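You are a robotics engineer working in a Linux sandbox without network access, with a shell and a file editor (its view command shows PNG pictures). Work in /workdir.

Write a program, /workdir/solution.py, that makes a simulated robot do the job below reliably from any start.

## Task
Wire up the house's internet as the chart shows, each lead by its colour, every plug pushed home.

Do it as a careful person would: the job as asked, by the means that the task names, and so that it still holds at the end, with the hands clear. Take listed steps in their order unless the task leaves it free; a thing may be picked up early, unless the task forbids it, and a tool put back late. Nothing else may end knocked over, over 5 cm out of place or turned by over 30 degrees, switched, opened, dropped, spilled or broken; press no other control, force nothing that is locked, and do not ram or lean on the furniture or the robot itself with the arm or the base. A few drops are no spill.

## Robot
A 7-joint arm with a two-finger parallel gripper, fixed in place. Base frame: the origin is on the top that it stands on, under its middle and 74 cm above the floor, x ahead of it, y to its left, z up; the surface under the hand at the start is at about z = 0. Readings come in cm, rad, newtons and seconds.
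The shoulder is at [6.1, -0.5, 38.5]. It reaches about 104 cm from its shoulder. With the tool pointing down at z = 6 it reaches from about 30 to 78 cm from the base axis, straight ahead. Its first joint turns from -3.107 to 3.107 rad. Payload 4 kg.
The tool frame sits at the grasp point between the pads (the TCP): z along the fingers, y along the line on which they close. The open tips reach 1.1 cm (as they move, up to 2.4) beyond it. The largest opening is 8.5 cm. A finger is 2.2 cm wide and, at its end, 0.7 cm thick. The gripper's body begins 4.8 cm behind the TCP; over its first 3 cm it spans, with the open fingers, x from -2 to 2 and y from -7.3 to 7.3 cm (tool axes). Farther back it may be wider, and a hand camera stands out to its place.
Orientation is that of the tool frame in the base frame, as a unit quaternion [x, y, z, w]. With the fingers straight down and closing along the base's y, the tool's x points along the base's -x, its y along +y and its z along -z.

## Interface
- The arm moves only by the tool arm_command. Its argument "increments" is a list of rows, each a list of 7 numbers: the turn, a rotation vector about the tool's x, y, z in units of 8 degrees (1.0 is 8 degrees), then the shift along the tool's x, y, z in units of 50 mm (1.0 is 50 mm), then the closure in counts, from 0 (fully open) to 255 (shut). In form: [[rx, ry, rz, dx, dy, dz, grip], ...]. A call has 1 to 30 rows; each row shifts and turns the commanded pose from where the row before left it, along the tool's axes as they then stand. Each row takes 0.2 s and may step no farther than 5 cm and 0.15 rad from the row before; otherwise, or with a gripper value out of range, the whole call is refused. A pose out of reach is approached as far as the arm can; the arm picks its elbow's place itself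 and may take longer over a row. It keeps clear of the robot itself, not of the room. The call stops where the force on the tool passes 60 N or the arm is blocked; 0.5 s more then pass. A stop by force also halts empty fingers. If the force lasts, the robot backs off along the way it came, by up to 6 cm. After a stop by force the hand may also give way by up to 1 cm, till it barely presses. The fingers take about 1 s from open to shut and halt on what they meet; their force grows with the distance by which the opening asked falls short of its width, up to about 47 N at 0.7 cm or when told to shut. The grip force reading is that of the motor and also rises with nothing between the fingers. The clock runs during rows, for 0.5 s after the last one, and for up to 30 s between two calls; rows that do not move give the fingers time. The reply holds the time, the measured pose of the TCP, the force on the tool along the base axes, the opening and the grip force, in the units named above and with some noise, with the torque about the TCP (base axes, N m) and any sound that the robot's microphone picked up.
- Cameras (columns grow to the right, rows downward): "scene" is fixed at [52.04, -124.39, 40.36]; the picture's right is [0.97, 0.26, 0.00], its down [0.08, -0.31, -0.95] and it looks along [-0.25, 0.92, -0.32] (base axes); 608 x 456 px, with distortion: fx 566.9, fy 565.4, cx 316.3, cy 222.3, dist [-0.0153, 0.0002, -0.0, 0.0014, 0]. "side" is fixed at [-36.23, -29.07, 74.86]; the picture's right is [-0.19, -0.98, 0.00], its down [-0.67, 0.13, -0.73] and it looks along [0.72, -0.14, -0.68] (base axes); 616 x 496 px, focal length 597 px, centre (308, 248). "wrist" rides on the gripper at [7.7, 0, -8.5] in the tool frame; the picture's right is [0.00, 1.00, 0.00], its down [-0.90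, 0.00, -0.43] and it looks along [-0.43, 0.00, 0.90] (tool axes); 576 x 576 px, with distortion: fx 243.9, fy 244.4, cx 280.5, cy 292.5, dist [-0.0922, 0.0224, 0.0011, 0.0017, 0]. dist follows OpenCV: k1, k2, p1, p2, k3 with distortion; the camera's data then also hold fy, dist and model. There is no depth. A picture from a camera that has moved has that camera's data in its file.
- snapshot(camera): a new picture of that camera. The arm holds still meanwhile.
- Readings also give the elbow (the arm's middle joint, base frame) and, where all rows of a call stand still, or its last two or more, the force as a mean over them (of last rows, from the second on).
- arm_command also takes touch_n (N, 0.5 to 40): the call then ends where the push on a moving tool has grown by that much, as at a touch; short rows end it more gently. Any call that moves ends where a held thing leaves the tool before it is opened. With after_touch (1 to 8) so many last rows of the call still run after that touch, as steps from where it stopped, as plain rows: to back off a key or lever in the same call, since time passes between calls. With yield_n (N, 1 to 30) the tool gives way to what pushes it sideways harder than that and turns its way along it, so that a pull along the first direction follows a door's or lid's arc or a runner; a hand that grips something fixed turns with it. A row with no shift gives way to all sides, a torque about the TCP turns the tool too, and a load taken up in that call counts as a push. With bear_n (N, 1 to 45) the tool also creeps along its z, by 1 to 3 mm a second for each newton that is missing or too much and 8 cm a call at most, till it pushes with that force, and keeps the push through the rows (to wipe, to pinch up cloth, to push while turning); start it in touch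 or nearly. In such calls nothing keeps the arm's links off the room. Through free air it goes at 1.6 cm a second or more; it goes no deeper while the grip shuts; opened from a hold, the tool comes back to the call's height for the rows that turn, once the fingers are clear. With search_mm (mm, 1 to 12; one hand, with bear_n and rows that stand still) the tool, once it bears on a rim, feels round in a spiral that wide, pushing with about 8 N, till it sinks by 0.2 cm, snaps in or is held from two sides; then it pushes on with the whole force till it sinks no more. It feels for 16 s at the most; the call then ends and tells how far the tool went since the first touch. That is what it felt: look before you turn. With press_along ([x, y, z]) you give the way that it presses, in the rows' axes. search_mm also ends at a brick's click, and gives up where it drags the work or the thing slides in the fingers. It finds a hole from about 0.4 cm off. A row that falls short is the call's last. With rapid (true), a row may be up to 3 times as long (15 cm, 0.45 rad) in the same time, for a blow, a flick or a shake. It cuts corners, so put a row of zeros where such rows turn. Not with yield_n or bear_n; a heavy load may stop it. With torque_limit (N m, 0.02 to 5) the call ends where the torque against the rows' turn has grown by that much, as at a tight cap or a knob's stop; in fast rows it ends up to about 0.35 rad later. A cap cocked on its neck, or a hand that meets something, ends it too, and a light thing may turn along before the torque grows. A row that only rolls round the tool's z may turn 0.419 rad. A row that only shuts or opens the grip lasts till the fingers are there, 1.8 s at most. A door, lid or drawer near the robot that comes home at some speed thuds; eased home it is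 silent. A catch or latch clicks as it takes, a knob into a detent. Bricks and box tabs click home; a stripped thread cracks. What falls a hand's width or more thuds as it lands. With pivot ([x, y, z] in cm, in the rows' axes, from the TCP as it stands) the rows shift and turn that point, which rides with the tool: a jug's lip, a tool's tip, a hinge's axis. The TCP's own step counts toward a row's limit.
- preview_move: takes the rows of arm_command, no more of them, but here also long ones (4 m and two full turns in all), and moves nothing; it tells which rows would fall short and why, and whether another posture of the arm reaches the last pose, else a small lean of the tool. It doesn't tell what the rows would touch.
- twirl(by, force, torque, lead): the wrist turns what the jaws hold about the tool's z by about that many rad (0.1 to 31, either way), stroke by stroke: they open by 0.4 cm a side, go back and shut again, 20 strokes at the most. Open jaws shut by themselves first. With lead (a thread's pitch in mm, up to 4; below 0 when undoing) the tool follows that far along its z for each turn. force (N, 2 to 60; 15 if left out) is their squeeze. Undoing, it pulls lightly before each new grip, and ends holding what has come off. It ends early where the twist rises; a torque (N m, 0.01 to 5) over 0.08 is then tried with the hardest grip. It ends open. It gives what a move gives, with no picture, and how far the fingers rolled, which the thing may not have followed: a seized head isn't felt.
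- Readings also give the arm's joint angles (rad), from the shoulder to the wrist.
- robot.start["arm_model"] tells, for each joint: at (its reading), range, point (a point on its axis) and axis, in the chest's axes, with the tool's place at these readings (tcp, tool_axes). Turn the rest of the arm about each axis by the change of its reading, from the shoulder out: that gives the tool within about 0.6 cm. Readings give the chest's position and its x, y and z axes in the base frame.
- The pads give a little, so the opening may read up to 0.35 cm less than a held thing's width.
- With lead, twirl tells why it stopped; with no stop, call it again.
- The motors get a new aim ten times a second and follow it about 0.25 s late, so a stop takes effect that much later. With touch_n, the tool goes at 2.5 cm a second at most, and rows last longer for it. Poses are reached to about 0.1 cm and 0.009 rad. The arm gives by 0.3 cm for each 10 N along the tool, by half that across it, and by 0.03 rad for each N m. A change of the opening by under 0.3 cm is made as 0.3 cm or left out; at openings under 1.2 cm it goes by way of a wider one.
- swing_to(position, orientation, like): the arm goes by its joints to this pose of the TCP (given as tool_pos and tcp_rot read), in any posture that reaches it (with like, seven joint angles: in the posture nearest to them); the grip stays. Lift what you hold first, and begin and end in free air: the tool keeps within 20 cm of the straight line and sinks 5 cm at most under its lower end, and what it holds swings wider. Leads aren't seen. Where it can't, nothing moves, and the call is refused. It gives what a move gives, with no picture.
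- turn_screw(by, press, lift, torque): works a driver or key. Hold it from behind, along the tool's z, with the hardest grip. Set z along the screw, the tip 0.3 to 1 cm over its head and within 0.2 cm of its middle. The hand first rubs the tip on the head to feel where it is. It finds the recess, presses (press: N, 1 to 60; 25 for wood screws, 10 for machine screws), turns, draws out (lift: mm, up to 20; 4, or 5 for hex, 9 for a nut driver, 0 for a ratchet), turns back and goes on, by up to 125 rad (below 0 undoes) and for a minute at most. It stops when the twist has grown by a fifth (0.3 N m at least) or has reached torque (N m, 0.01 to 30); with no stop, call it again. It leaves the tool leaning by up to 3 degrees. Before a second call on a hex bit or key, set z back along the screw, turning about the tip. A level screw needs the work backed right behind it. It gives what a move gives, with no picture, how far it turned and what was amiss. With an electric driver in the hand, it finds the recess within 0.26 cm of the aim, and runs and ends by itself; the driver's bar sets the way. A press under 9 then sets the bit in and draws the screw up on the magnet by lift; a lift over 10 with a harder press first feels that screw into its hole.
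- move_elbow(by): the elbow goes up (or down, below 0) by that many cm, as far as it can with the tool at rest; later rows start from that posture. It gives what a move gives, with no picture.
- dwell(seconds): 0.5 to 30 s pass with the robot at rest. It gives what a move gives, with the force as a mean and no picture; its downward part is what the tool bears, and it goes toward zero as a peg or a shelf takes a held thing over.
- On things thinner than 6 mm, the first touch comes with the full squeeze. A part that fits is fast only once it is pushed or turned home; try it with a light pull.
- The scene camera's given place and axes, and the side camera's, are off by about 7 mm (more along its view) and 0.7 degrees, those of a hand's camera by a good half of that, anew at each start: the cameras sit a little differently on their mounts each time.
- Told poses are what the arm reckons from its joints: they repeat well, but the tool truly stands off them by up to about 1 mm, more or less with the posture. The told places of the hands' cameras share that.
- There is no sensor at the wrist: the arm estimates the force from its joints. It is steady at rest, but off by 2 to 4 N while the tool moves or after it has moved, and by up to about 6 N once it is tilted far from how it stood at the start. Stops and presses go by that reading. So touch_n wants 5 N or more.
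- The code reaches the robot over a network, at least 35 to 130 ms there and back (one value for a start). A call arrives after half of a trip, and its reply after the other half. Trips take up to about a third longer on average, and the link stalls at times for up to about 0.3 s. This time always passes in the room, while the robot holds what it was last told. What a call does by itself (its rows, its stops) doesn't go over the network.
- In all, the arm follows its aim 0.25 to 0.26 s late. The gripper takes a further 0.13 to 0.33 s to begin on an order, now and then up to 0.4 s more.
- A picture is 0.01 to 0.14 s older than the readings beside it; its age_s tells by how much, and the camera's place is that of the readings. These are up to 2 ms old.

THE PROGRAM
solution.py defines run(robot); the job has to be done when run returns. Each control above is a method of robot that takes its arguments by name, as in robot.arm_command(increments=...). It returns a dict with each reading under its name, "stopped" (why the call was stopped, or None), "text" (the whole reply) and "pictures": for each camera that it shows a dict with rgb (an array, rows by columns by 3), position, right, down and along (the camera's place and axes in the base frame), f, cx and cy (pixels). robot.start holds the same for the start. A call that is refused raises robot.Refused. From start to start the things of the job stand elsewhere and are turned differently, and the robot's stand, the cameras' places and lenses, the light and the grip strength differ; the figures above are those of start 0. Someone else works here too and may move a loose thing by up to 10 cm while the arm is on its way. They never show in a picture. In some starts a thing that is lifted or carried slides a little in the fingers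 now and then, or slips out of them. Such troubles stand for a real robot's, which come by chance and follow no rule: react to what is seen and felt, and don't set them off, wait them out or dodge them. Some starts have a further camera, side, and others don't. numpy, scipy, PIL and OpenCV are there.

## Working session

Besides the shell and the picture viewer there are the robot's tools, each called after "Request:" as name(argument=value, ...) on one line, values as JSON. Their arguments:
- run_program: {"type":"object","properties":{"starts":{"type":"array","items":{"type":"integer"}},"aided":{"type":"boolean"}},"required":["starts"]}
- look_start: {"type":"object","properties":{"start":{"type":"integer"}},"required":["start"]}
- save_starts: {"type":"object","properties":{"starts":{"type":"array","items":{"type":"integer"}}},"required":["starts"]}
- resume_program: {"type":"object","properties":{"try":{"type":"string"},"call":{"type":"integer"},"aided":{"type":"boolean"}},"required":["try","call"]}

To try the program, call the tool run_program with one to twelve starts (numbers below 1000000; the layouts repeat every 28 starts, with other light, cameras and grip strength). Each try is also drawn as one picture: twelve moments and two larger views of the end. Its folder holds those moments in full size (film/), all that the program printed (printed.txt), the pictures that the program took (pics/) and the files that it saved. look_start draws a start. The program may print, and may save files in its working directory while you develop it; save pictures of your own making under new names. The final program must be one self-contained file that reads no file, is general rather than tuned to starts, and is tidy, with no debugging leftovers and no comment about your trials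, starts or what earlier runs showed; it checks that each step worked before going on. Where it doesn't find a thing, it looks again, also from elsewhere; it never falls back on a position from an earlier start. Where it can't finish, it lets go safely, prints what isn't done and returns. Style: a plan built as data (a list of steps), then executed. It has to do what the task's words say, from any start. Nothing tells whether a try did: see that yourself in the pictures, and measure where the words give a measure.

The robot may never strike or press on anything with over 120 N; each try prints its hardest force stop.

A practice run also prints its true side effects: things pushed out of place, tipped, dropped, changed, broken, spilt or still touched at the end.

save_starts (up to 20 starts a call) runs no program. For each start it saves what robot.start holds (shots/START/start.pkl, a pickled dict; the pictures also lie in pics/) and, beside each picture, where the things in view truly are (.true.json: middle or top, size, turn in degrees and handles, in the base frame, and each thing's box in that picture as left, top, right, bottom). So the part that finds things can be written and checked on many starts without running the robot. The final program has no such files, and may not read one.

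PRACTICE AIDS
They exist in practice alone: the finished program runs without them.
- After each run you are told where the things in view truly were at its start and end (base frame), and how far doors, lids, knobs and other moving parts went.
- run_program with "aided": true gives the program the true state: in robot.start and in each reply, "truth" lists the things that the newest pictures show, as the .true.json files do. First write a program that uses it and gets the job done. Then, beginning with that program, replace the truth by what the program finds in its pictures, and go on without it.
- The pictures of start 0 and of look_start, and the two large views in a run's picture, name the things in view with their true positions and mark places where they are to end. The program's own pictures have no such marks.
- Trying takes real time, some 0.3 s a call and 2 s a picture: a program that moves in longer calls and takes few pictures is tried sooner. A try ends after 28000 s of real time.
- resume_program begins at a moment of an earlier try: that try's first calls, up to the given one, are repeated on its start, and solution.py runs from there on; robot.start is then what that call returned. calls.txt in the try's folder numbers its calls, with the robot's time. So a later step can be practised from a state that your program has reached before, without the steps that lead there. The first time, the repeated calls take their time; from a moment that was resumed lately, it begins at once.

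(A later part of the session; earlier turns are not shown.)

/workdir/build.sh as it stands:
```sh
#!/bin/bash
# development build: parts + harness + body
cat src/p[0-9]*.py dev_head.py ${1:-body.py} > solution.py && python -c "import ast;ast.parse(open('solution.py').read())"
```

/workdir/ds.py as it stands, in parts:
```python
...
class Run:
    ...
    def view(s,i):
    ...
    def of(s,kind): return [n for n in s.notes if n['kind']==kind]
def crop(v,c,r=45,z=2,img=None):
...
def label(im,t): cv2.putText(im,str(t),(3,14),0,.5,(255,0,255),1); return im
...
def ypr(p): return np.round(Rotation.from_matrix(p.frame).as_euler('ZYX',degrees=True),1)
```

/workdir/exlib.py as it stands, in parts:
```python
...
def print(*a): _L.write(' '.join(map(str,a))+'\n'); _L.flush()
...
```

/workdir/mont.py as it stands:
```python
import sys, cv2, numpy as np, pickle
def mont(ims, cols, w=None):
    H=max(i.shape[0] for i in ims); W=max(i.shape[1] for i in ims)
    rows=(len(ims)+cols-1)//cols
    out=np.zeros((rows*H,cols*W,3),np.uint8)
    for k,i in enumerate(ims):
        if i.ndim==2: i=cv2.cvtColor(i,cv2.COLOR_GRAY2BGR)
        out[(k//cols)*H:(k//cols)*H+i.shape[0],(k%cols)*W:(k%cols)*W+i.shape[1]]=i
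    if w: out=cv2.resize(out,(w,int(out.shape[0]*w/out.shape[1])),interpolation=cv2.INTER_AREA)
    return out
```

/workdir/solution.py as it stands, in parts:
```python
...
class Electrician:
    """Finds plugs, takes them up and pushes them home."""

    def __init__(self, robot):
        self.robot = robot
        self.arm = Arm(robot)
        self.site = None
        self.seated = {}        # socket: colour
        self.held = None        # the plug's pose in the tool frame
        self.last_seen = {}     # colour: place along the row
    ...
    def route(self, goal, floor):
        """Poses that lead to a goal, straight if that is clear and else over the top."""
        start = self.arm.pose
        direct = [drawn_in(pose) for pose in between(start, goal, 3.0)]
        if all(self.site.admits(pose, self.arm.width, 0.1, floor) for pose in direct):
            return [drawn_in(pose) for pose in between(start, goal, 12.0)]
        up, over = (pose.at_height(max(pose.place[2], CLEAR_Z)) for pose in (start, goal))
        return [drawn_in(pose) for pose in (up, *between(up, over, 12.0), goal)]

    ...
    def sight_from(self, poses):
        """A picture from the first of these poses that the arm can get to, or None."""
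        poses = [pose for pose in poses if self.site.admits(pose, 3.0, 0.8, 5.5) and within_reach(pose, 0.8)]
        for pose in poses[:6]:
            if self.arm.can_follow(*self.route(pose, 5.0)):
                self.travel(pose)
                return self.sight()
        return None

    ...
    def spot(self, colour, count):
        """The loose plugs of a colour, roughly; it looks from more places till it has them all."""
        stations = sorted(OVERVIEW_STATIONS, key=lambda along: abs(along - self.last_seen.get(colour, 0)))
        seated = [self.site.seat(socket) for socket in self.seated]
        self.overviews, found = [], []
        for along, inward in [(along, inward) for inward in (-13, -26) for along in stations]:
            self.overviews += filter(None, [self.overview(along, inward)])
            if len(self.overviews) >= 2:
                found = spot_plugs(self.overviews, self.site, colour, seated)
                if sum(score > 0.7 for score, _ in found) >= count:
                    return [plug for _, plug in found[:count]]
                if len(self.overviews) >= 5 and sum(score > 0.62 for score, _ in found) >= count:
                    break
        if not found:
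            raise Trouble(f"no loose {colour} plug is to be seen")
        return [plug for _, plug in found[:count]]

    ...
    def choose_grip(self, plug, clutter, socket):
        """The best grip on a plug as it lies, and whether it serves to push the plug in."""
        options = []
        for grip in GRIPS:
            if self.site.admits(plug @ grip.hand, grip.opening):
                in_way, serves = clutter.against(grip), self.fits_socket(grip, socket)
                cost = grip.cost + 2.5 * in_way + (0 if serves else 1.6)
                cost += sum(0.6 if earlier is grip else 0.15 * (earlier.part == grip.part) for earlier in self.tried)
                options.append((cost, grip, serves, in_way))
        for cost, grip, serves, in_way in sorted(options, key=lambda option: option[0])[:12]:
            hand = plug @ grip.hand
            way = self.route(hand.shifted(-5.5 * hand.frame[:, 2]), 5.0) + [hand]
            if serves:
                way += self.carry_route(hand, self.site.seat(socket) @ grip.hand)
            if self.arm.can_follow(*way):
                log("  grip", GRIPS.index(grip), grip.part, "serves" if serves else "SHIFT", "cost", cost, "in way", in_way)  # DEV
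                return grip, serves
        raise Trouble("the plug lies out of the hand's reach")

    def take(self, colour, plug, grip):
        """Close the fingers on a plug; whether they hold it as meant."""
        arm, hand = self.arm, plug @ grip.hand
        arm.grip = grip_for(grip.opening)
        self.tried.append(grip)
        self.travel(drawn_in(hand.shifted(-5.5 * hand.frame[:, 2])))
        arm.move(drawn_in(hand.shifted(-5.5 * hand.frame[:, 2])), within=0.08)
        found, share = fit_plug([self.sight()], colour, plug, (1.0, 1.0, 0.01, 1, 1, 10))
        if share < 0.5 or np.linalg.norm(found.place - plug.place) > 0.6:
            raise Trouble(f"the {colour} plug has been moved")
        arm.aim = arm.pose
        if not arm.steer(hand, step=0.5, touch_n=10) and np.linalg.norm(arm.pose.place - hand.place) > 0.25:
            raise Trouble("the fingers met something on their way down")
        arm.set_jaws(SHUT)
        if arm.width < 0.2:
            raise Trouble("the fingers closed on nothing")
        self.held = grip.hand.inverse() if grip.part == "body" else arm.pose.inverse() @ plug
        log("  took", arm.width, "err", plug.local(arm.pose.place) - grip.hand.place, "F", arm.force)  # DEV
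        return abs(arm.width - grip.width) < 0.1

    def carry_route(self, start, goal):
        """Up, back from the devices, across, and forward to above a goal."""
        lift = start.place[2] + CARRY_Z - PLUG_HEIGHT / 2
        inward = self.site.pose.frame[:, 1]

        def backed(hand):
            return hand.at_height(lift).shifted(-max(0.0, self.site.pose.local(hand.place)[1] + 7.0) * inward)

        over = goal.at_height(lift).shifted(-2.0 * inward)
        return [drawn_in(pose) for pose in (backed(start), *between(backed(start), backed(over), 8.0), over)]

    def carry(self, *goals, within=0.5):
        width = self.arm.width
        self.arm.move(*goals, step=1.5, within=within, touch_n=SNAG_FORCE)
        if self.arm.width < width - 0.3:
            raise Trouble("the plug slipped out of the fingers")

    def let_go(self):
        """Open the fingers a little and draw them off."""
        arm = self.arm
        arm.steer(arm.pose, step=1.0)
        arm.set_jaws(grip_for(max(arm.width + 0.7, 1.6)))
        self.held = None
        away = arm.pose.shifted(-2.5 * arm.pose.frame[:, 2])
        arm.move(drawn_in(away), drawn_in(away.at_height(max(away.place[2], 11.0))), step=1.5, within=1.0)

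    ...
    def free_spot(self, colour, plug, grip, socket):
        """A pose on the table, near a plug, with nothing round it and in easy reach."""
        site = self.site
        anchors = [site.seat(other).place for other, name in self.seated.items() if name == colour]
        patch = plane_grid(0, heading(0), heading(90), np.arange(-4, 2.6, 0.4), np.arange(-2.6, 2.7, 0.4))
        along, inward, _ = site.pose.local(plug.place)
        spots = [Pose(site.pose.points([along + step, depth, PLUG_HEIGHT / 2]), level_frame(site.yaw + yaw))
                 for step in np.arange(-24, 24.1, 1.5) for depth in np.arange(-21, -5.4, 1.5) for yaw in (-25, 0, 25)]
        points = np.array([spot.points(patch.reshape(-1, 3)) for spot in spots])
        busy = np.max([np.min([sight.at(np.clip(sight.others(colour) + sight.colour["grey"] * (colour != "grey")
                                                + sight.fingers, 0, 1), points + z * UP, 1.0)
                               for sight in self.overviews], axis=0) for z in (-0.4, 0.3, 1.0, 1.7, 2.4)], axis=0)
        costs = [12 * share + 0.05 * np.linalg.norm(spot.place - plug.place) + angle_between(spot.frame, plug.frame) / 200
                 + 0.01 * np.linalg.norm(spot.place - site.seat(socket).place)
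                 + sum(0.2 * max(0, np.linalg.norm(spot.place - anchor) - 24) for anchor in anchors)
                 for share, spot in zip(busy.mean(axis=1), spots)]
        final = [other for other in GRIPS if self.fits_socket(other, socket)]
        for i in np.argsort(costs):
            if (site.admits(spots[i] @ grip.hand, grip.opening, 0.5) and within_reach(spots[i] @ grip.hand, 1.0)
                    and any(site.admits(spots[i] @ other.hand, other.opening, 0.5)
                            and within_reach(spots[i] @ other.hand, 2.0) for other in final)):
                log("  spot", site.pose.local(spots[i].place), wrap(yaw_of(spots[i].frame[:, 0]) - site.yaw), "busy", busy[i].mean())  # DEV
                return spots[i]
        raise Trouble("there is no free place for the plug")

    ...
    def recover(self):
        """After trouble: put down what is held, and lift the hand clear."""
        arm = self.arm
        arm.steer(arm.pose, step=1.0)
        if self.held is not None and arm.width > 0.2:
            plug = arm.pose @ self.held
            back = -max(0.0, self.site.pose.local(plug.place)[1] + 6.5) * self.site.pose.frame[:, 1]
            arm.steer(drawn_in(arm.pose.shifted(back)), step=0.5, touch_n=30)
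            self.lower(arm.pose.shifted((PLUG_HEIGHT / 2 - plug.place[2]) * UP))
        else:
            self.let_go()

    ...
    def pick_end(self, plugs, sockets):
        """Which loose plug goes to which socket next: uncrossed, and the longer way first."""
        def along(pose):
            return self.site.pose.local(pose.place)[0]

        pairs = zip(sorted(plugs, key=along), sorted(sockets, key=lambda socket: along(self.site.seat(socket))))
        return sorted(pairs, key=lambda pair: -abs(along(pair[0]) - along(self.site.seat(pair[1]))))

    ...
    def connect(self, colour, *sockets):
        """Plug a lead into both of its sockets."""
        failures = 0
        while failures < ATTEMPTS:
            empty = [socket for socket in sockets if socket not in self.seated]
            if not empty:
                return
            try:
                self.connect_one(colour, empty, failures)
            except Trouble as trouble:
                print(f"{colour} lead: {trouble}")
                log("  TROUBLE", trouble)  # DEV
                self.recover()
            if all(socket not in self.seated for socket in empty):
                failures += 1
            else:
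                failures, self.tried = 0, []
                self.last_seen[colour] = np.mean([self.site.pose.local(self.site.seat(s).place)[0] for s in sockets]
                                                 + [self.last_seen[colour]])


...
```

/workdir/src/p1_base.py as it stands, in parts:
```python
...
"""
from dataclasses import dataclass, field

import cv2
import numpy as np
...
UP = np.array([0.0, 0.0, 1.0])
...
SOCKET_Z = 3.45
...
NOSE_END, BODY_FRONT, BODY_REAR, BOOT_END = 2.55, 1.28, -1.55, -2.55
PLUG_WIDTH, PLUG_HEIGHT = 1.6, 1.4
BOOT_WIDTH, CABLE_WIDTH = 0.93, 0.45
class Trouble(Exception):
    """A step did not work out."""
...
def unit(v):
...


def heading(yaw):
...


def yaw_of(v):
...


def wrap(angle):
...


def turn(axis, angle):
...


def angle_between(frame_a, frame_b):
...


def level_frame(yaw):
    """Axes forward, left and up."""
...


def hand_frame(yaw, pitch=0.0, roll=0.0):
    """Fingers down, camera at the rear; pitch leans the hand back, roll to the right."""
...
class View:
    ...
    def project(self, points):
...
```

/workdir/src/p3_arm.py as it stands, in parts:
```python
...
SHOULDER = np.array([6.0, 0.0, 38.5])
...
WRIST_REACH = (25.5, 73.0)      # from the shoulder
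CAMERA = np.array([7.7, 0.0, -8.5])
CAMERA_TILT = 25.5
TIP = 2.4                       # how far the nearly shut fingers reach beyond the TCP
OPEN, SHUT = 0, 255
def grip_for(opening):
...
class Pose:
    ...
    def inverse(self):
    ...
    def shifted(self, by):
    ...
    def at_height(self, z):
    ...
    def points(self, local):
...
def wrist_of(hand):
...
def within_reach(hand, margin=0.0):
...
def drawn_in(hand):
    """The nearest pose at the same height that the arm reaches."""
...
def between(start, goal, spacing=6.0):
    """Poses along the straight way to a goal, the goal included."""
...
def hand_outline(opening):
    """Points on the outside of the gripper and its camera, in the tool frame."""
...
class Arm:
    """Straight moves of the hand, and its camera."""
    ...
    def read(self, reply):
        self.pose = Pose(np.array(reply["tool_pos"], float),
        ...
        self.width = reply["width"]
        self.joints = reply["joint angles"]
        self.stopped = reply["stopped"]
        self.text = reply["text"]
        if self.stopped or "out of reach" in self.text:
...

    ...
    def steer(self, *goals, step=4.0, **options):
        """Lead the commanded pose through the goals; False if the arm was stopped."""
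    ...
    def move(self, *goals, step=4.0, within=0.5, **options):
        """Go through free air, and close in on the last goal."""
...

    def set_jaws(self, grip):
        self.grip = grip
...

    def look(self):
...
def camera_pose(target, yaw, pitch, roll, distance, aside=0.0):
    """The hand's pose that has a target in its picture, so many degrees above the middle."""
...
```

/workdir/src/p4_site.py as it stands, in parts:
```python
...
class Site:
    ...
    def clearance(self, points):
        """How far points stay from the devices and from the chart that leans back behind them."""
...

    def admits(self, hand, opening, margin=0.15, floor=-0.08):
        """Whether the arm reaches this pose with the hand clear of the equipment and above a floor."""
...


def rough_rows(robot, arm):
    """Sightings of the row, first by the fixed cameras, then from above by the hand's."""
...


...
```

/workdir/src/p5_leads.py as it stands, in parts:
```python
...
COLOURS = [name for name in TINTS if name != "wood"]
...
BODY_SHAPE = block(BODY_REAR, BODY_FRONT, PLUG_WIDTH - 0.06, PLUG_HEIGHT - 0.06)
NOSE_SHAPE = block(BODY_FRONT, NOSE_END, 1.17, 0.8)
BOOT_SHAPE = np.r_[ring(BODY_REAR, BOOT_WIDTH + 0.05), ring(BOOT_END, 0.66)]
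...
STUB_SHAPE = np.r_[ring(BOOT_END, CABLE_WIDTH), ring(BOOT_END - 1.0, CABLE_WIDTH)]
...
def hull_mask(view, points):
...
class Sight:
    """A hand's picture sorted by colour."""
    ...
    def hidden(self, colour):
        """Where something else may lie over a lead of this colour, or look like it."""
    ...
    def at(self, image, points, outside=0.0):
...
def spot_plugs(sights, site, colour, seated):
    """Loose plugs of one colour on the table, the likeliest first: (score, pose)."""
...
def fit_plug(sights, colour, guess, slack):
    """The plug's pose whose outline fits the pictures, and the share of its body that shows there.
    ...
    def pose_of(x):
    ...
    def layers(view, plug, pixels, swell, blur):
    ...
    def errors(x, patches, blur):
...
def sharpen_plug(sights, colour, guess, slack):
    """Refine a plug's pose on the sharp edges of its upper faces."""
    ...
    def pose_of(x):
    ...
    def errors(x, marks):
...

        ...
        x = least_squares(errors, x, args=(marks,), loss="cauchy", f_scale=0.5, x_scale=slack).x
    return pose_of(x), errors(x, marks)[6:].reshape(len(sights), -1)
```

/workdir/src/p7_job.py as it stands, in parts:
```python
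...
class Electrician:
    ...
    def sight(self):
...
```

```bash
cd /workdir && cat >> src/p5_leads.py <<'E'
def fit_held(sight, colour, plug, pivot):
    """The pose of a plug that may have slid or tipped between the pads, and whether it shows there."""
    image = cv2.GaussianBlur(np.sqrt(sight.view.rgb.astype(np.float32)), (0, 0), 0.7)
    slope = np.linalg.norm(cv2.Sobel(image, cv2.CV_32F, 0, 1, scale=1 / 8), axis=2)
    forward, up, pitch = (grid.ravel() for grid in np.meshgrid(
        np.linspace(-0.3, 0.3, 5), np.linspace(-1.0, 0.5, 51), np.linspace(-45, 45, 61)))
    turns = Rotation.from_euler("y", pitch[:, None], degrees=True).as_matrix()
    shifts = np.c_[forward, 0 * forward, up] + pivot - turns @ pivot

    def mean_at(values, xs, z):
        local = np.array([(x, y, z) for x in xs for y in (-0.3, -0.1, 0.1, 0.3)])
        return sight.at(values, plug.points(local @ turns.transpose(0, 2, 1) + shifts[:, None])).mean(axis=1)

    top = PLUG_HEIGHT / 2 - 0.03
    edges = sum(weight * np.tanh(mean_at(slope, [x], z) / 0.6) for weight, x, z in
                ((1.0, BODY_REAR + 0.04, top), (1.0, BODY_FRONT - 0.03, top), (0.6, NOSE_END - 0.03, 0.38)))
    own = np.maximum(sight.colour[colour], sight.pale) if colour == "grey" else sight.colour[colour]
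    shown = mean_at(own, np.linspace(BODY_REAR, BODY_FRONT - 0.2, 6), top)
    beyond = 0.0 if colour == "grey" else mean_at(own, [BODY_FRONT + 0.2, BODY_FRONT + 0.4], top)
    doubt = np.log1p((forward / 0.1) ** 2 + (up / 0.25) ** 2 + (pitch / 5) ** 2)
    best = np.argmax(edges + 2 * shown - beyond - 0.15 * doubt)
    return plug @ Pose(shifts[best], turns[best]), shown[best] > 0.55


def trace_cable(sights, colour, plug, length=16.0, step=0.5):
    """Points along a plug's cable from its boot on, as far as the pictures show it."""
    images = [(sight, np.maximum(cv2.GaussianBlur(sight.colour[colour], (0, 0), 1.2),
                                 0.45 * sight.hidden(colour))) for sight in sights]
    bends = np.array([(side, up) for side in np.linspace(-0.24, 0.24, 7) for up in (-0.1, 0.0, 0.1)])
    paths, ways = plug.points([[[BOOT_END, 0, 0]]]), -plug.frame[None, :, 0]
    totals, marks = np.zeros(1), np.zeros((1, 0))
    for _ in range(round(length / step)):
        sides = unit(np.cross(UP, ways))
        onward = unit(ways[:, None] + bends[:, :1] * sides[:, None] + bends[:, 1:] * UP).reshape(-1, 3)
        parent = np.repeat(np.arange(len(ways)), len(bends))
        ends = paths[parent, -1] + step * onward
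        ends[:, 2] = np.maximum(ends[:, 2], CABLE_WIDTH / 2)
        onward = unit(ends - paths[parent, -1])
        shown = np.mean([sight.at(image, ends, 0.45) for sight, image in images], axis=0)
        scores = totals[parent] + shown - 2.5 * np.sum((onward - ways[parent]) ** 2, axis=1)
        order = np.argsort(-scores)
        _, distinct = np.unique(np.c_[ends * 8, onward * 8][order].round(), axis=0, return_index=True)
        kept = order[np.sort(distinct)[:120]]
        paths = np.concatenate([paths[parent[kept]], ends[kept, None]], axis=1)
        ways, totals, marks = onward[kept], scores[kept], np.c_[marks[parent[kept]], shown[kept]]
    return paths[0, :np.argmax(np.cumsum(np.r_[0, marks[0] - 0.55])) + 1]


E
cat > t_l.py <<'E'
from ds import *
ims=[]
for d,keep in eval(sys.argv[1]):
    r=Run(d); E=r.of('examine')
    for k in keep:
        n=E[k]; ss=[r.sight(i) for i in range(n['snap']-n['n'],n['snap'])]; p=Pose(n['place'],n['frame'])
        t0=time.time(); tr=trace_cable(ss,n['colour'],p); print(d,k,n['colour'],len(tr),np.round(tr[::4,2],1),'%.1f'%(time.time()-t0))
        s=ss[0]; c=p.points([-5,0,0]); R=120; o=np.round(s.view.project(c))-R
        im=crop(s.view,c,R,1.3)
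        for q in s.view.project(tr): cv2.circle(im,tuple(((q-o)*1.3).astype(int)),1,(255,0,255),-1)
        ims.append(label(im,k))
cv2.imwrite('tmp/a.png',mont(ims,4))
E
python t_l.py "[('013_start0',(0,1,4,5,8,10,12)),('013_start12',(1,4,7,8,17))]"
```

```text
013_start0 0 grey 26 [0.7 0.7 0.6 0.4 0.3 0.3 0.3] 0.1
013_start0 1 grey 33 [0.7 0.7 0.5 0.4 0.4 0.5 0.6 0.7 0.7] 0.1
013_start0 4 red 30 [0.9 0.9 0.6 0.3 0.2 0.2 0.2 0.2] 0.1
013_start0 5 red 33 [0.7 0.7 0.6 0.4 0.2 0.2 0.2 0.2 0.2] 0.1
013_start0 8 green 31 [1.5 1.7 1.8 1.7 1.7 1.8 1.6 1.3] 0.1
013_start0 10 yellow 33 [0.7 0.7 0.5 0.3 0.2 0.2 0.2 0.2 0.2] 0.1
013_start0 12 yellow 33 [0.6 0.6 0.4 0.2 0.2 0.2 0.2 0.2 0.2] 0.1
013_start12 1 grey 33 [0.8 0.8 0.6 0.4 0.3 0.3 0.5 0.5 0.3] 0.1
013_start12 4 red 29 [0.8 0.7 0.6 0.3 0.2 0.2 0.2 0.2] 0.1
013_start12 7 red 33 [0.8 0.7 0.6 0.5 0.3 0.2 0.2 0.2 0.2] 0.1
013_start12 8 red 26 [1.2 1.7 2.5 3.1 3.6 3.9 4. ] 0.1
013_start12 17 green 33 [1.2 1.3 1.1 1.  0.9 0.9 0.9 0.8 0.7] 0.1
```

View /workdir/tmp/a.png

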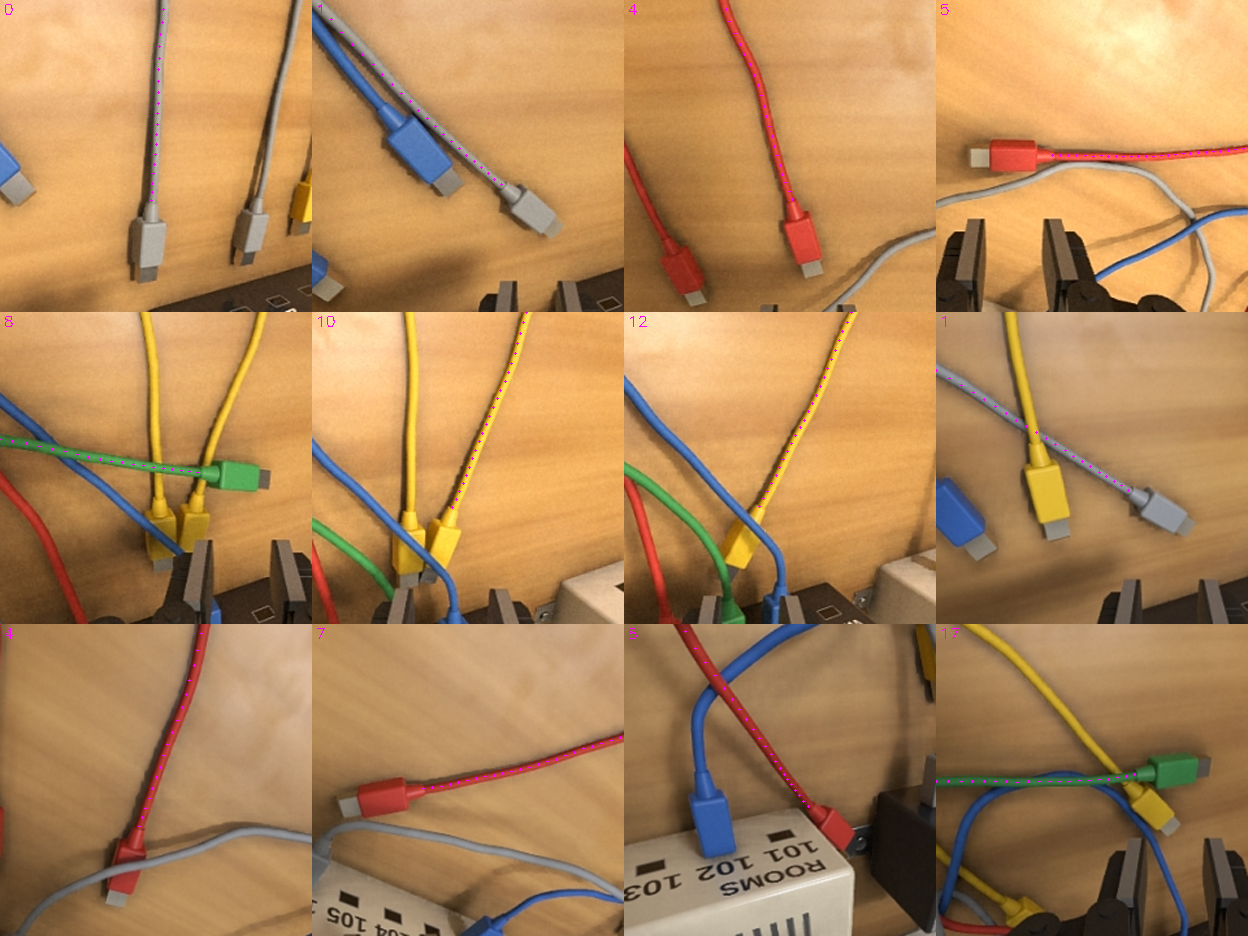

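```bash
cd /workdir && cp -r src src_v1 && python - <<'E'
import re
s=open('src/p5_leads.py').read()
a=s.index('def fit_held('); b=s.index('def trace_cable(')
s=s[:a]+'''def top_fit(sight, colour, plug, shifts, turns):
    """How well the edges and colour of a plug's top fit a picture, for many small moves of it."""
    image = cv2.GaussianBlur(np.sqrt(sight.view.rgb.astype(np.float32)), (0, 0), 0.7)
    way = unit(np.diff(sight.view.project(plug.points([[0, 0, 0], [1, 0, 0]])), axis=0)[0])
    slope = np.linalg.norm(cv2.Sobel(image, -1, 1, 0, scale=way[0] / 8)
                           + cv2.Sobel(image, -1, 0, 1, scale=way[1] / 8), axis=2)

    def mean_at(values, xs, z):
        local = np.array([(x, y, z) for x in xs for y in (-0.3, -0.1, 0.1, 0.3)])
        return sight.at(values, plug.points(local @ turns.transpose(0, 2, 1) + shifts[:, None])).mean(axis=1)

    top = PLUG_HEIGHT / 2 - 0.03
    rear, front, nose = (np.tanh(mean_at(slope, [x], z) / 0.6) for x, z in
                         ((BODY_REAR + 0.04, top), (BODY_FRONT - 0.03, top), (NOSE_END - 0.03, 0.38)))
    own = np.maximum(sight.colour[colour], sight.pale) if colour == "grey" else sight.colour[colour]
    shown = mean_at(own, np.linspace(BODY_REAR, BODY_FRONT - 0.2, 6), top)
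    beyond = 0.0 if colour == "grey" else mean_at(own, [BODY_FRONT + 0.2, BODY_FRONT + 0.4], top)
    return rear + front + 2 * shown - beyond, nose, shown


def fit_held(sight, colour, plug, pivot):
    """The pose of a plug that may have slid or tipped between the pads, or None if it does not show."""
    forward, up, pitch = (grid.ravel() for grid in np.meshgrid(
        np.linspace(-0.3, 0.3, 5), np.linspace(-1.0, 0.5, 51), np.linspace(-45, 45, 61)))
    turns = Rotation.from_euler("y", pitch[:, None], degrees=True).as_matrix()
    shifts = np.c_[forward, 0 * forward, up] + pivot - turns @ pivot
    body, nose, shown = top_fit(sight, colour, plug, shifts, turns)
    doubt = np.log1p((forward / 0.1) ** 2 + (up / 0.25) ** 2 + (pitch / 5) ** 2)
    best = np.argmax(body + 0.6 * nose - 0.15 * doubt)
    return plug @ Pose(shifts[best], turns[best]) if shown[best] > 0.45 else None


def seat_gap(sights, colour, seat):
    """How far a plug stands out from being home in its socket, or None if it is not there."""
    gaps = np.arange(-0.1, 1.3, 0.04)
    fits = [top_fit(sight, colour, seat, np.outer(gaps, [-1, 0, 0]), np.eye(3)[None])[0] for sight in sights]
    gap = gaps[np.argmax(np.mean(fits, axis=0) - 0.1 * np.abs(gaps))]
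    spine = seat.points([(x - gap, 0, 0.2) for x in np.linspace(BOOT_END - 0.5, BODY_FRONT - 0.5, 20)])
    own = np.array([sight.at(sight.colour[colour], spine) for sight in sights])
    known = 1 - np.array([sight.at(sight.hidden(colour), spine, 1.0) for sight in sights])
    return float(gap) if (own * known).sum() > 0.6 * known.sum() else None


'''+s[b:]
open('src/p5_leads.py','w').write(s)

s=open('src/p3_arm.py').read()
s=s.replace('''        self.joints = reply["joint angles"]
''','''        self.joints = reply["joint angles"]
        self.elbow = np.array(reply["elbow"], float)
''')
s=s.replace('''    def set_jaws(self, grip):''','''    def raise_elbow(self):
        """Bring the elbow back on top if it has drifted to one side."""
        across = unit(np.cross(UP, wrist_of(self.pose) - SHOULDER))
        if abs((self.elbow - SHOULDER) @ across) > 8.0:
            log("  elbow", (self.elbow - SHOULDER) @ across, np.array(self.joints))  # DEV
            self.read(self.robot.move_elbow(by=20))
            log("     ->", (self.elbow - SHOULDER) @ across, np.array(self.joints))  # DEV
            self.aim = self.pose

    def set_jaws(self, grip):''')
open('src/p3_arm.py','w').write(s)

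s=open('src/p4_site.py').read()
a=s.index('    def admits('); b=s.index('def rough_rows')
s=s[:a]+'''    def turn_of(self, hand):
        """How far the hand is turned to the left from facing the devices."""
        return wrap(yaw_of(-hand.frame[:, 0]) - self.yaw - 40) + 40

    def admits(self, hand, opening, margin=0.15, floor=-0.08):
        """Whether the arm reaches this pose with the hand clear of the equipment and above a floor."""
        wrist = wrist_of(hand)
        twist = wrap(self.yaw - yaw_of(wrist - SHOULDER) - 90) + self.turn_of(hand) - 90
        if not (within_reach(hand) and self.pose.local(wrist)[1] < 4.0
                and abs(twist) < WRIST_TWIST and -110 < self.turn_of(hand) < 145):
            return False
        outline = hand.points(hand_outline(opening))
        return self.clearance(outline).min() > margin and outline[:, 2].min() > floor


'''+s[b:]
open('src/p4_site.py','w').write(s)
s=open('src/p3_arm.py').read()
s=s.replace('CAMERA = np.array','WRIST_TWIST = 160.0\nCAMERA = np.array',1)
open('src/p3_arm.py','w').write(s)
E
cat > src/p6_grips.py <<'E'
# ------------------------------------------------------------------ choosing a grip

@dataclass(frozen=True, eq=False)
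class Grip:
    """A way to hold a lead: the hand's pose in its plug's axes, and the jaws' widths."""
    part: str
    hand: Pose
    width: float
    opening: float
    cost: float
    inserts: bool = False


def make_grip(part, width, opening, forward, tip_z, pitch=0.0, roll=0.0, yaw=0.0, cost=0.0, inserts=False):
    """A grip with the fingertips so far forward and, with the plug lying flat, so high."""
    frame = hand_frame(yaw, pitch, roll)
    droop = 1.1 * abs(frame[2, 0]) + (opening / 2 + 0.7) * abs(frame[2, 1])
    rise = max(tip_z, droop + (0.12 if roll == 0 else -0.04)) - PLUG_HEIGHT / 2
    tips = np.array([forward, -rise * np.tan(np.radians(roll)) * np.cos(np.radians(yaw)), rise])
    return Grip(part, Pose(tips - TIP * frame[:, 2], frame), width, opening, cost, inserts)


def plug_grips():
    grips = []
    for opening, tight in ((2.7, 0.0), (2.1, 0.1)):
        for pitch in (10, 20, 30, 38):
            for tip_z, high in ((0.4, 0.0), (0.58 + 1.1 * np.sin(np.radians(min(pitch, 20))), 0.05)):
                grips.append(make_grip("body", PLUG_WIDTH, opening, -0.45 + pitch / 150, tip_z, pitch,
                                       cost=tight + high + ((pitch - 10) / 40) ** 2, inserts=True))
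    for roll in (0, 8, -8, 14, -14, 18, -18, -21, -23, -25):
        grips.append(make_grip("boot", BOOT_WIDTH, 1.9 if abs(roll) < 10 else 1.45, -2.75, 0.4, roll=roll,
                               cost=1.0 + (roll / 35) ** 2, inserts=True))
    for yaw in (0, 180):
        for pitch in (0, 25, -20):
            lean = abs(pitch) / 100
            grips += [make_grip("body", PLUG_WIDTH, 2.4, forward, 0.7, pitch, yaw=yaw, cost=lean)
                      for forward in (-1.8, -0.3, 1.4)]
            grips.append(make_grip("nose", 1.17, 1.8, 2.5, 0.55, pitch, yaw=yaw, cost=0.3 + lean))
            grips.append(make_grip("boot", BOOT_WIDTH, 1.6, -2.8, 0.3, pitch, yaw=yaw, cost=0.2 + lean))
        grips += [make_grip("boot", BOOT_WIDTH, 1.45, -2.75, 0.4, roll=roll, yaw=yaw, cost=0.5)
                  for roll in (-25, -15, 15, 25)]
    return grips


GRIPS = plug_grips()


def cable_grips(plug, cable):
    """Grips on the cable behind a plug."""
    grips = []
    for i in range(4, len(cable) - 2, 2):
        tips = np.r_[cable[i, :2], max(cable[i, 2] - 0.8, 0.08)]
        for yaw in yaw_of(cable[i - 2] - cable[i + 2]) + np.array([0, 180]):
            hand = Pose(tips + TIP * UP, hand_frame(yaw))
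            grips.append(Grip("cable", plug.inverse() @ hand, CABLE_WIDTH, 1.8, 0.5 + 0.02 * i))
    return grips


def lattice(*axes):
    return np.stack(np.meshgrid(*axes), axis=-1).reshape(-1, len(axes))


class Clutter:
    """What pictures from several sides show of other cables and plugs round one plug."""

    def __init__(self, sights, colour, plug, seated):
        self.cable = trace_cable(sights, colour, plug)
        self.seated = seated
        self.layers = []
        for sight in sights:
            nose = ndimage.binary_dilation(hull_mask(sight.view, plug.points(NOSE_SHAPE)), iterations=2)
            own = np.any([hull_mask(sight.view, plug.points(shape))
                          for shape in (BODY_SHAPE, BOOT_SHAPE, STUB_SHAPE)], axis=0).astype(np.uint8)
            cv2.polylines(own, [sight.view.project(self.cable).round().astype(np.int32)], False, 1, 7)
            own = ndimage.binary_dilation(own, iterations=3) | nose
            shown = [sight.colour[name] * (~own if name == colour else ~nose if name == "grey" else 1)
                     for name in COLOURS]
            blocked = np.clip(sum(shown) + own + sight.fingers + sight.pale, 0, 1)
            self.layers.append((sight.view, np.pad(np.dstack(shown), ((1, 1), (1, 1), (0, 0))),
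                                np.pad(blocked, 1, constant_values=1)))

    def fill(self, points):
        """How surely each point lies in something: no picture sees past it, and two agree on its colour."""
        closed, votes = 1.0, 0.0
        for view, shown, blocked in self.layers:
            pixels = np.clip(view.project(points).round().astype(int) + 1, 0, np.array(blocked.shape[::-1]) - 1)
            closed = np.minimum(closed, blocked[pixels[:, 1], pixels[:, 0]])
            votes = votes + shown[pixels[:, 1], pixels[:, 0]]
        fill = np.clip(2 * closed - 0.7, 0, 1) * np.clip(votes.max(axis=1) - 0.8, 0, 1)
        for plug in self.seated:
            fill[np.all(np.abs(plug.local(points)) < [2.6, 0.9, 0.8], axis=1)] = 3.0
        return fill

    def against(self, hand, grip):
        """About how many cables are in the way of the open fingers."""
        across = np.arange(0.1, grip.opening / 2 + 0.9, 0.2)
        local = lattice(np.linspace(-1.1, 1.1, 6), np.r_[-across, across], TIP - np.arange(0.3, 5.0, 0.25))
        weights = np.where(local[:, 2] < TIP - 1.3, 0.5, np.abs(local[:, 1]) > grip.width / 2)
        return float(weights @ self.fill(hand.points(local))) / 25

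    def over(self, plug):
        """About how many cables lie or hang over a plug."""
        column = lattice(np.arange(-2.6, 2.8, 0.25), np.linspace(-1.0, 1.0, 7), np.arange(0.45, 4.5, 0.25))
        level = Pose(plug.place, level_frame(yaw_of(plug.frame[:, 0])))
        return float(self.fill(level.points(column)).sum()) / 45


E
cat > src/p7_job.py <<'E'
# ------------------------------------------------------------------ doing the work

CARRY_Z = 7.0                   # of a carried plug: above the plugs and cables in place
CLEAR_Z = 15.0                  # of the TCP: above the devices
SNAG_FORCE = 12.0
PUSH_LIMIT = 52.0
HOME_GAP = 0.22
ATTEMPTS = 8
OVERVIEW_STATIONS = (-24, -11, 2, 15, 28, 40)
# Directions from a plug to the camera, in the site's axes.
CLOSE_DIRECTIONS = [(0.45, -0.55, 1.0), (0.0, 0.0, 1.0), (-0.45, -0.55, 1.0)]


class Electrician:
    """Finds plugs, takes them up and pushes them home."""

    def __init__(self, robot):
        self.robot = robot
        self.arm = Arm(robot)
        self.site = None
        self.seated = {}        # socket: colour
        self.held = None        # the plug's pose in the tool frame
        self.last_seen = {}     # colour: place along the row
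        self.overviews = []
        self.tried = []         # grips used on the plug in work
        self.phantoms = []      # places where a plug seemed to be, and was not

    def seated_plugs(self, colour=None):
        return [self.site.seat(socket) for socket, name in self.seated.items() if colour in (None, name)]

    # -- moving and looking

    def route(self, goal, floor=5.0):
        """Poses that lead to a goal, straight if that is clear and else over the top."""
        start = self.arm.pose
        direct = [drawn_in(pose) for pose in between(start, goal, 3.0)]
        if all(self.site.admits(pose, self.arm.width, 0.1, floor) for pose in direct):
            return [drawn_in(pose) for pose in between(start, goal, 12.0)]
        up, over = (pose.at_height(max(pose.place[2], CLEAR_Z)) for pose in (start, goal))
        half_turn = turn(UP, (self.site.turn_of(goal) - self.site.turn_of(start)) / 2)
        middle = Pose((up.place + over.place) / 2, half_turn @ start.frame)
        return [drawn_in(pose) for pose in (up, *between(up, middle, 12.0), *between(middle, over, 12.0), goal)]

    def travel(self, goal):
        self.arm.move(*self.route(goal))
        self.arm.raise_elbow()

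    def sight(self):
        return Sight(self.arm.look(), self.arm.pose, max(self.arm.width, 1.0), self.site)

    def sight_from(self, poses):
        """A picture from the first of these poses that the arm can get to, or None."""
        poses = (pose for pose in poses if within_reach(pose, 0.8) and self.site.admits(pose, 3.0, 0.8, 5.5))
        for pose in islice(poses, 6):
            if self.arm.can_follow(*self.route(pose)):
                self.travel(pose)
                return self.sight()
        return None

    def overview(self, along, inward=-13.0):
        target = self.site.pose.points([along, inward, 0])
        return self.sight_from(camera_pose(target, self.site.yaw + yaw, 3, roll, 35, 14)
                               for roll in (0, -15, 15, -30, -40) for yaw in (0, -25))

    def close_sights(self, place, directions=CLOSE_DIRECTIONS):
        """Pictures of a place from near, from several directions."""
        poses = [camera_pose(place, self.site.yaw + yaw, pitch, roll, distance, aside)
                 for distance in (19, 22) for yaw in (0, -30, 30, -60) for pitch in (5, 20, 35)
                 for roll in (0, -12, 12, -25, 25, -40) for aside in (5, 18, 30)]
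        cameras = np.array([pose.points(CAMERA) for pose in poses]) - place
        effort = (np.linalg.norm(cameras, axis=1)
                  + [angle_between(pose.frame, hand_frame(self.site.yaw, 5)) / 8 for pose in poses])
        sights = []
        for direction in unit(np.array(directions)) @ self.site.pose.frame.T:
            cost = effort + np.degrees(np.arccos(np.clip(unit(cameras) @ direction, -1, 1)))
            for sight in sights:
                cost += 200 * (unit(cameras) @ unit(sight.view.place - place) > np.cos(np.radians(20)))
            sights += filter(None, [self.sight_from(poses[i] for i in np.argsort(cost) if cost[i] < 150)])
        return sights

    # -- finding plugs

    def spot(self, colour, count):
        """The loose plugs of a colour, roughly; it looks from more places till it has them all."""
        stations = sorted(OVERVIEW_STATIONS, key=lambda along: abs(along - self.last_seen.get(colour, 0)))
        self.overviews, found = [], []
        for along, inward in [(along, inward) for inward in (-13, -26) for along in stations]:
            self.overviews += filter(None, [self.overview(along, inward)])
            if len(self.overviews) >= 2:
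                found = [(score, plug) for score, plug in
                         spot_plugs(self.overviews, self.site, colour, self.seated_plugs())
                         if all(np.linalg.norm(plug.place - place) > 2.0 for place in self.phantoms)]
                enough = 0.7 if len(self.overviews) < 5 else 0.62
                if sum(score > enough for score, _ in found) >= count:
                    break
        log("  spotted", len(self.overviews), [(round(s, 2), np.round(self.site.pose.local(p.place)[:2]).tolist()) for s, p in found[:count + 1]])  # DEV
        if not found:
            raise Trouble("no loose plug is to be seen")
        return [plug for _, plug in found[:count]]

    def examine(self, colour, rough):
        """A plug's exact pose, how wide it is across as it lies, and the clutter round it."""
        sights = self.close_sights(rough.place)
        nearest = sorted(self.overviews, key=lambda sight: np.linalg.norm(sight.view.place - rough.place))
        sights += nearest[:3 - len(sights)]
        slack = (2.0, 2.0, 1.0, 25, 15, 30)
        plug, share = fit_plug(sights, colour, rough, slack)
        if share < 0.75:
            others = [rough @ Pose(np.zeros(3), level_frame(180)), rough.shifted(1.5 * UP)]
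            plug, share = max([(plug, share), *(fit_plug(sights, colour, guess, slack) for guess in others)],
                              key=lambda fit: fit[1])
        if share < 0.6:
            log("  phantom", share)  # DEV
            self.phantoms.append(rough.place)
            raise Trouble("the plug is not where it was seen")
        plug = sharpen_plug(sights, colour, plug, (0.4, 0.4, 0.4, 12, 6, 4))
        clutter = Clutter(sights, colour, plug, self.seated_plugs())
        yaw, pitch, roll = Rotation.from_matrix(plug.frame).as_euler("ZYX", degrees=True)
        note("examine", colour=colour, place=plug.place, frame=plug.frame, n=len(sights))  # DEV
        log("  plug", self.site.pose.local(plug.place), np.round([wrap(yaw - self.site.yaw), pitch, roll]), "q", share, vs_truth(self, colour, plug))  # DEV
        span = PLUG_WIDTH + PLUG_HEIGHT * np.sin(np.radians(np.clip(abs(roll) - 6, 0, 22)))
        if plug.place[2] < PLUG_HEIGHT / 2 + 0.12 and abs(pitch) < 2.5:
            return Pose(np.r_[plug.place[:2], PLUG_HEIGHT / 2], level_frame(yaw)), span, clutter
        return Pose(plug.place, level_frame(yaw) @ turn([0, 1, 0], pitch)), span, clutter

    # -- taking a plug

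    def fits_socket(self, grip, socket):
        seat = self.site.seat(socket)
        return grip.inserts and all(self.site.admits(plug @ grip.hand, grip.width + 0.6) for plug in
                                    (seat, seat.shifted(3.5 * UP - 2.0 * seat.frame[:, 0])))

    def slides(self, plug, clutter):
        """Low moves that get a plug out from under other cables, with their costs."""
        cover = clutter.over(plug)
        options = [(3.0 * cover, np.zeros(3))]
        if cover > 0.08:
            for slide in [reach * heading(yaw) for reach in (2.0, 3.5, 5.0, 7.0) for yaw in range(0, 360, 30)]:
                if self.site.pose.local(plug.shifted(slide).points(NOSE_SHAPE))[:, 1].max() < -0.5:
                    options.append((0.1 + 0.04 * np.linalg.norm(slide) + 3.0 * clutter.over(plug.shifted(slide))
                                    + 0.5 * clutter.over(plug.shifted(1.3 * slide)), slide + 0.2 * UP))
        log("  cover", cover) if cover > 0.02 else None  # DEV
        return sorted(options, key=lambda option: option[0])[:20]

    def choose_grip(self, plug, span, clutter, socket):
        """The best grip on a plug as it lies, and the low move to make before it is lifted."""
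        grips = []
        for grip in GRIPS + cable_grips(plug, clutter.cable):
            hand = plug @ grip.hand
            if self.site.admits(hand, grip.opening) and (grip.part != "body" or grip.opening > span + 0.35):
                cost = (grip.cost + 2.5 * clutter.against(hand, grip) + 1.6 * (not self.fits_socket(grip, socket))
                        + 1.5 * (self.site.pose.local(hand.place)[1] > -0.5)
                        + sum(0.5 * (earlier is grip) + 0.25 * (earlier.part == grip.part) for earlier in self.tried))
                grips.append((cost, grip))
        slides, options = self.slides(plug, clutter), []
        for cost, grip in sorted(grips, key=lambda option: option[0])[:25]:
            hand = plug @ grip.hand
            for extra, slide in [(0.0, np.zeros(3))] if grip.part == "cable" else slides:
                if slide.any():
                    if not self.site.admits(hand.shifted(slide), grip.opening):
                        continue
                    extra += 0.8 * max(clutter.against(hand.shifted(share * slide), grip) for share in (0.35, 0.7, 1))
                options.append((cost + extra, grip, slide))
        refused = []
        for cost, grip, slide in sorted(options, key=lambda option: option[0]):
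            if grip not in refused and len(refused) < 12:
                hand = plug @ grip.hand
                way = self.route(drawn_in(hand.shifted(-5.5 * hand.frame[:, 2]))) + [hand]
                if self.fits_socket(grip, socket):
                    way += self.carry_route(hand, self.site.seat(socket) @ grip.hand)
                if self.arm.can_follow(*way):
                    log("  grip", GRIPS.index(grip) if grip in GRIPS else np.round(grip.hand.place[:2], 1), grip.part, "serves" if self.fits_socket(grip, socket) else "SHIFT", "cost", cost, "way", clutter.against(hand, grip), "slide %s" % np.round(slide @ self.site.pose.frame, 1)[:2] if slide.any() else "", "refused %d" % len(refused) if refused else "")  # DEV
                    return grip, slide
                refused.append(grip)
        raise Trouble("the plug lies out of the hand's reach")

    def take(self, colour, plug, grip):
        """Close the fingers on a lead, after a last look that it still lies there."""
        arm, hand = self.arm, plug @ grip.hand
        above = drawn_in(hand.shifted(-5.5 * hand.frame[:, 2]))
        arm.grip = grip_for(grip.opening)
        self.travel(above)
        arm.move(above, within=0.08)
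        if grip.part != "cable":
            found, share = fit_plug([self.sight()], colour, plug, (1.0, 1.0, 0.01, 1, 1, 10))
            if share < 0.45 or np.linalg.norm(found.place - plug.place) > 0.6:
                log("  moved?", share, plug.local(found.place))  # DEV
                raise Trouble("the plug has been moved")
        arm.aim = arm.pose
        if not arm.steer(hand, step=0.5, touch_n=10) and np.linalg.norm(arm.pose.place - hand.place) > 0.35:
            raise Trouble("the fingers met something on their way down")
        arm.set_jaws(SHUT)
        log("  took", arm.width) if abs(arm.width - grip.width) > 0.06 else None  # DEV
        if arm.width < 0.2:
            raise Trouble("the fingers closed on nothing")
        if arm.width > max(grip.width, PLUG_WIDTH * (grip.part == "nose")) + 0.15:
            raise Trouble("the fingers closed on more than the plug")
        self.held = arm.pose.inverse() @ plug
        if grip.part == "body":
            self.held = Pose(self.held.place * [1, 0, 1], grip.hand.frame.T)

    def carry_route(self, start, goal):
        """Up, back from the devices, across, and forward to above a goal."""
        lift = max(start.place[2], goal.place[2] + CARRY_Z - SOCKET_Z)
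        inward = self.site.pose.frame[:, 1]

        def backed(hand):
            return hand.at_height(lift).shifted(-max(0.0, self.site.pose.local(hand.place)[1] + 7.0) * inward)

        over = goal.at_height(lift).shifted(-2.0 * inward)
        return [drawn_in(pose) for pose in (backed(start), *between(backed(start), backed(over), 8.0), over)]

    def carry(self, *goals, within=0.5):
        width = self.arm.width
        self.arm.move(*goals, step=1.5, within=within, touch_n=SNAG_FORCE)
        if self.arm.width < width - 0.3:
            raise Trouble("the plug slipped out of the fingers")

    def let_go(self):
        """Open the fingers a little and draw them off."""
        arm = self.arm
        arm.steer(arm.pose, step=1.0)
        arm.set_jaws(grip_for(max(arm.width + 0.7, 1.6)))
        self.held = None
        away = arm.pose.shifted(-2.5 * arm.pose.frame[:, 2])
        arm.move(drawn_in(away), drawn_in(away.at_height(max(away.place[2], 11.0))), step=1.5, within=1.0)

    # -- moving a plug to a better place

    def crowding(self, colour, spots):
        """For poses of a plug on the table, a cost for what lies round it and for nearness to the devices."""
        patch = lattice(np.arange(-4, 2.6, 0.4), np.arange(-2.6, 2.7, 0.4), [0.0])
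        points = np.array([spot.points(patch) for spot in spots])
        maps = [(sight, np.clip(sight.others(colour) + sight.colour["grey"] * (colour != "grey") + sight.fingers, 0, 1))
                for sight in self.overviews]
        busy = np.max([np.min([sight.at(image, points + z * UP, 0.3) for sight, image in maps], axis=0)
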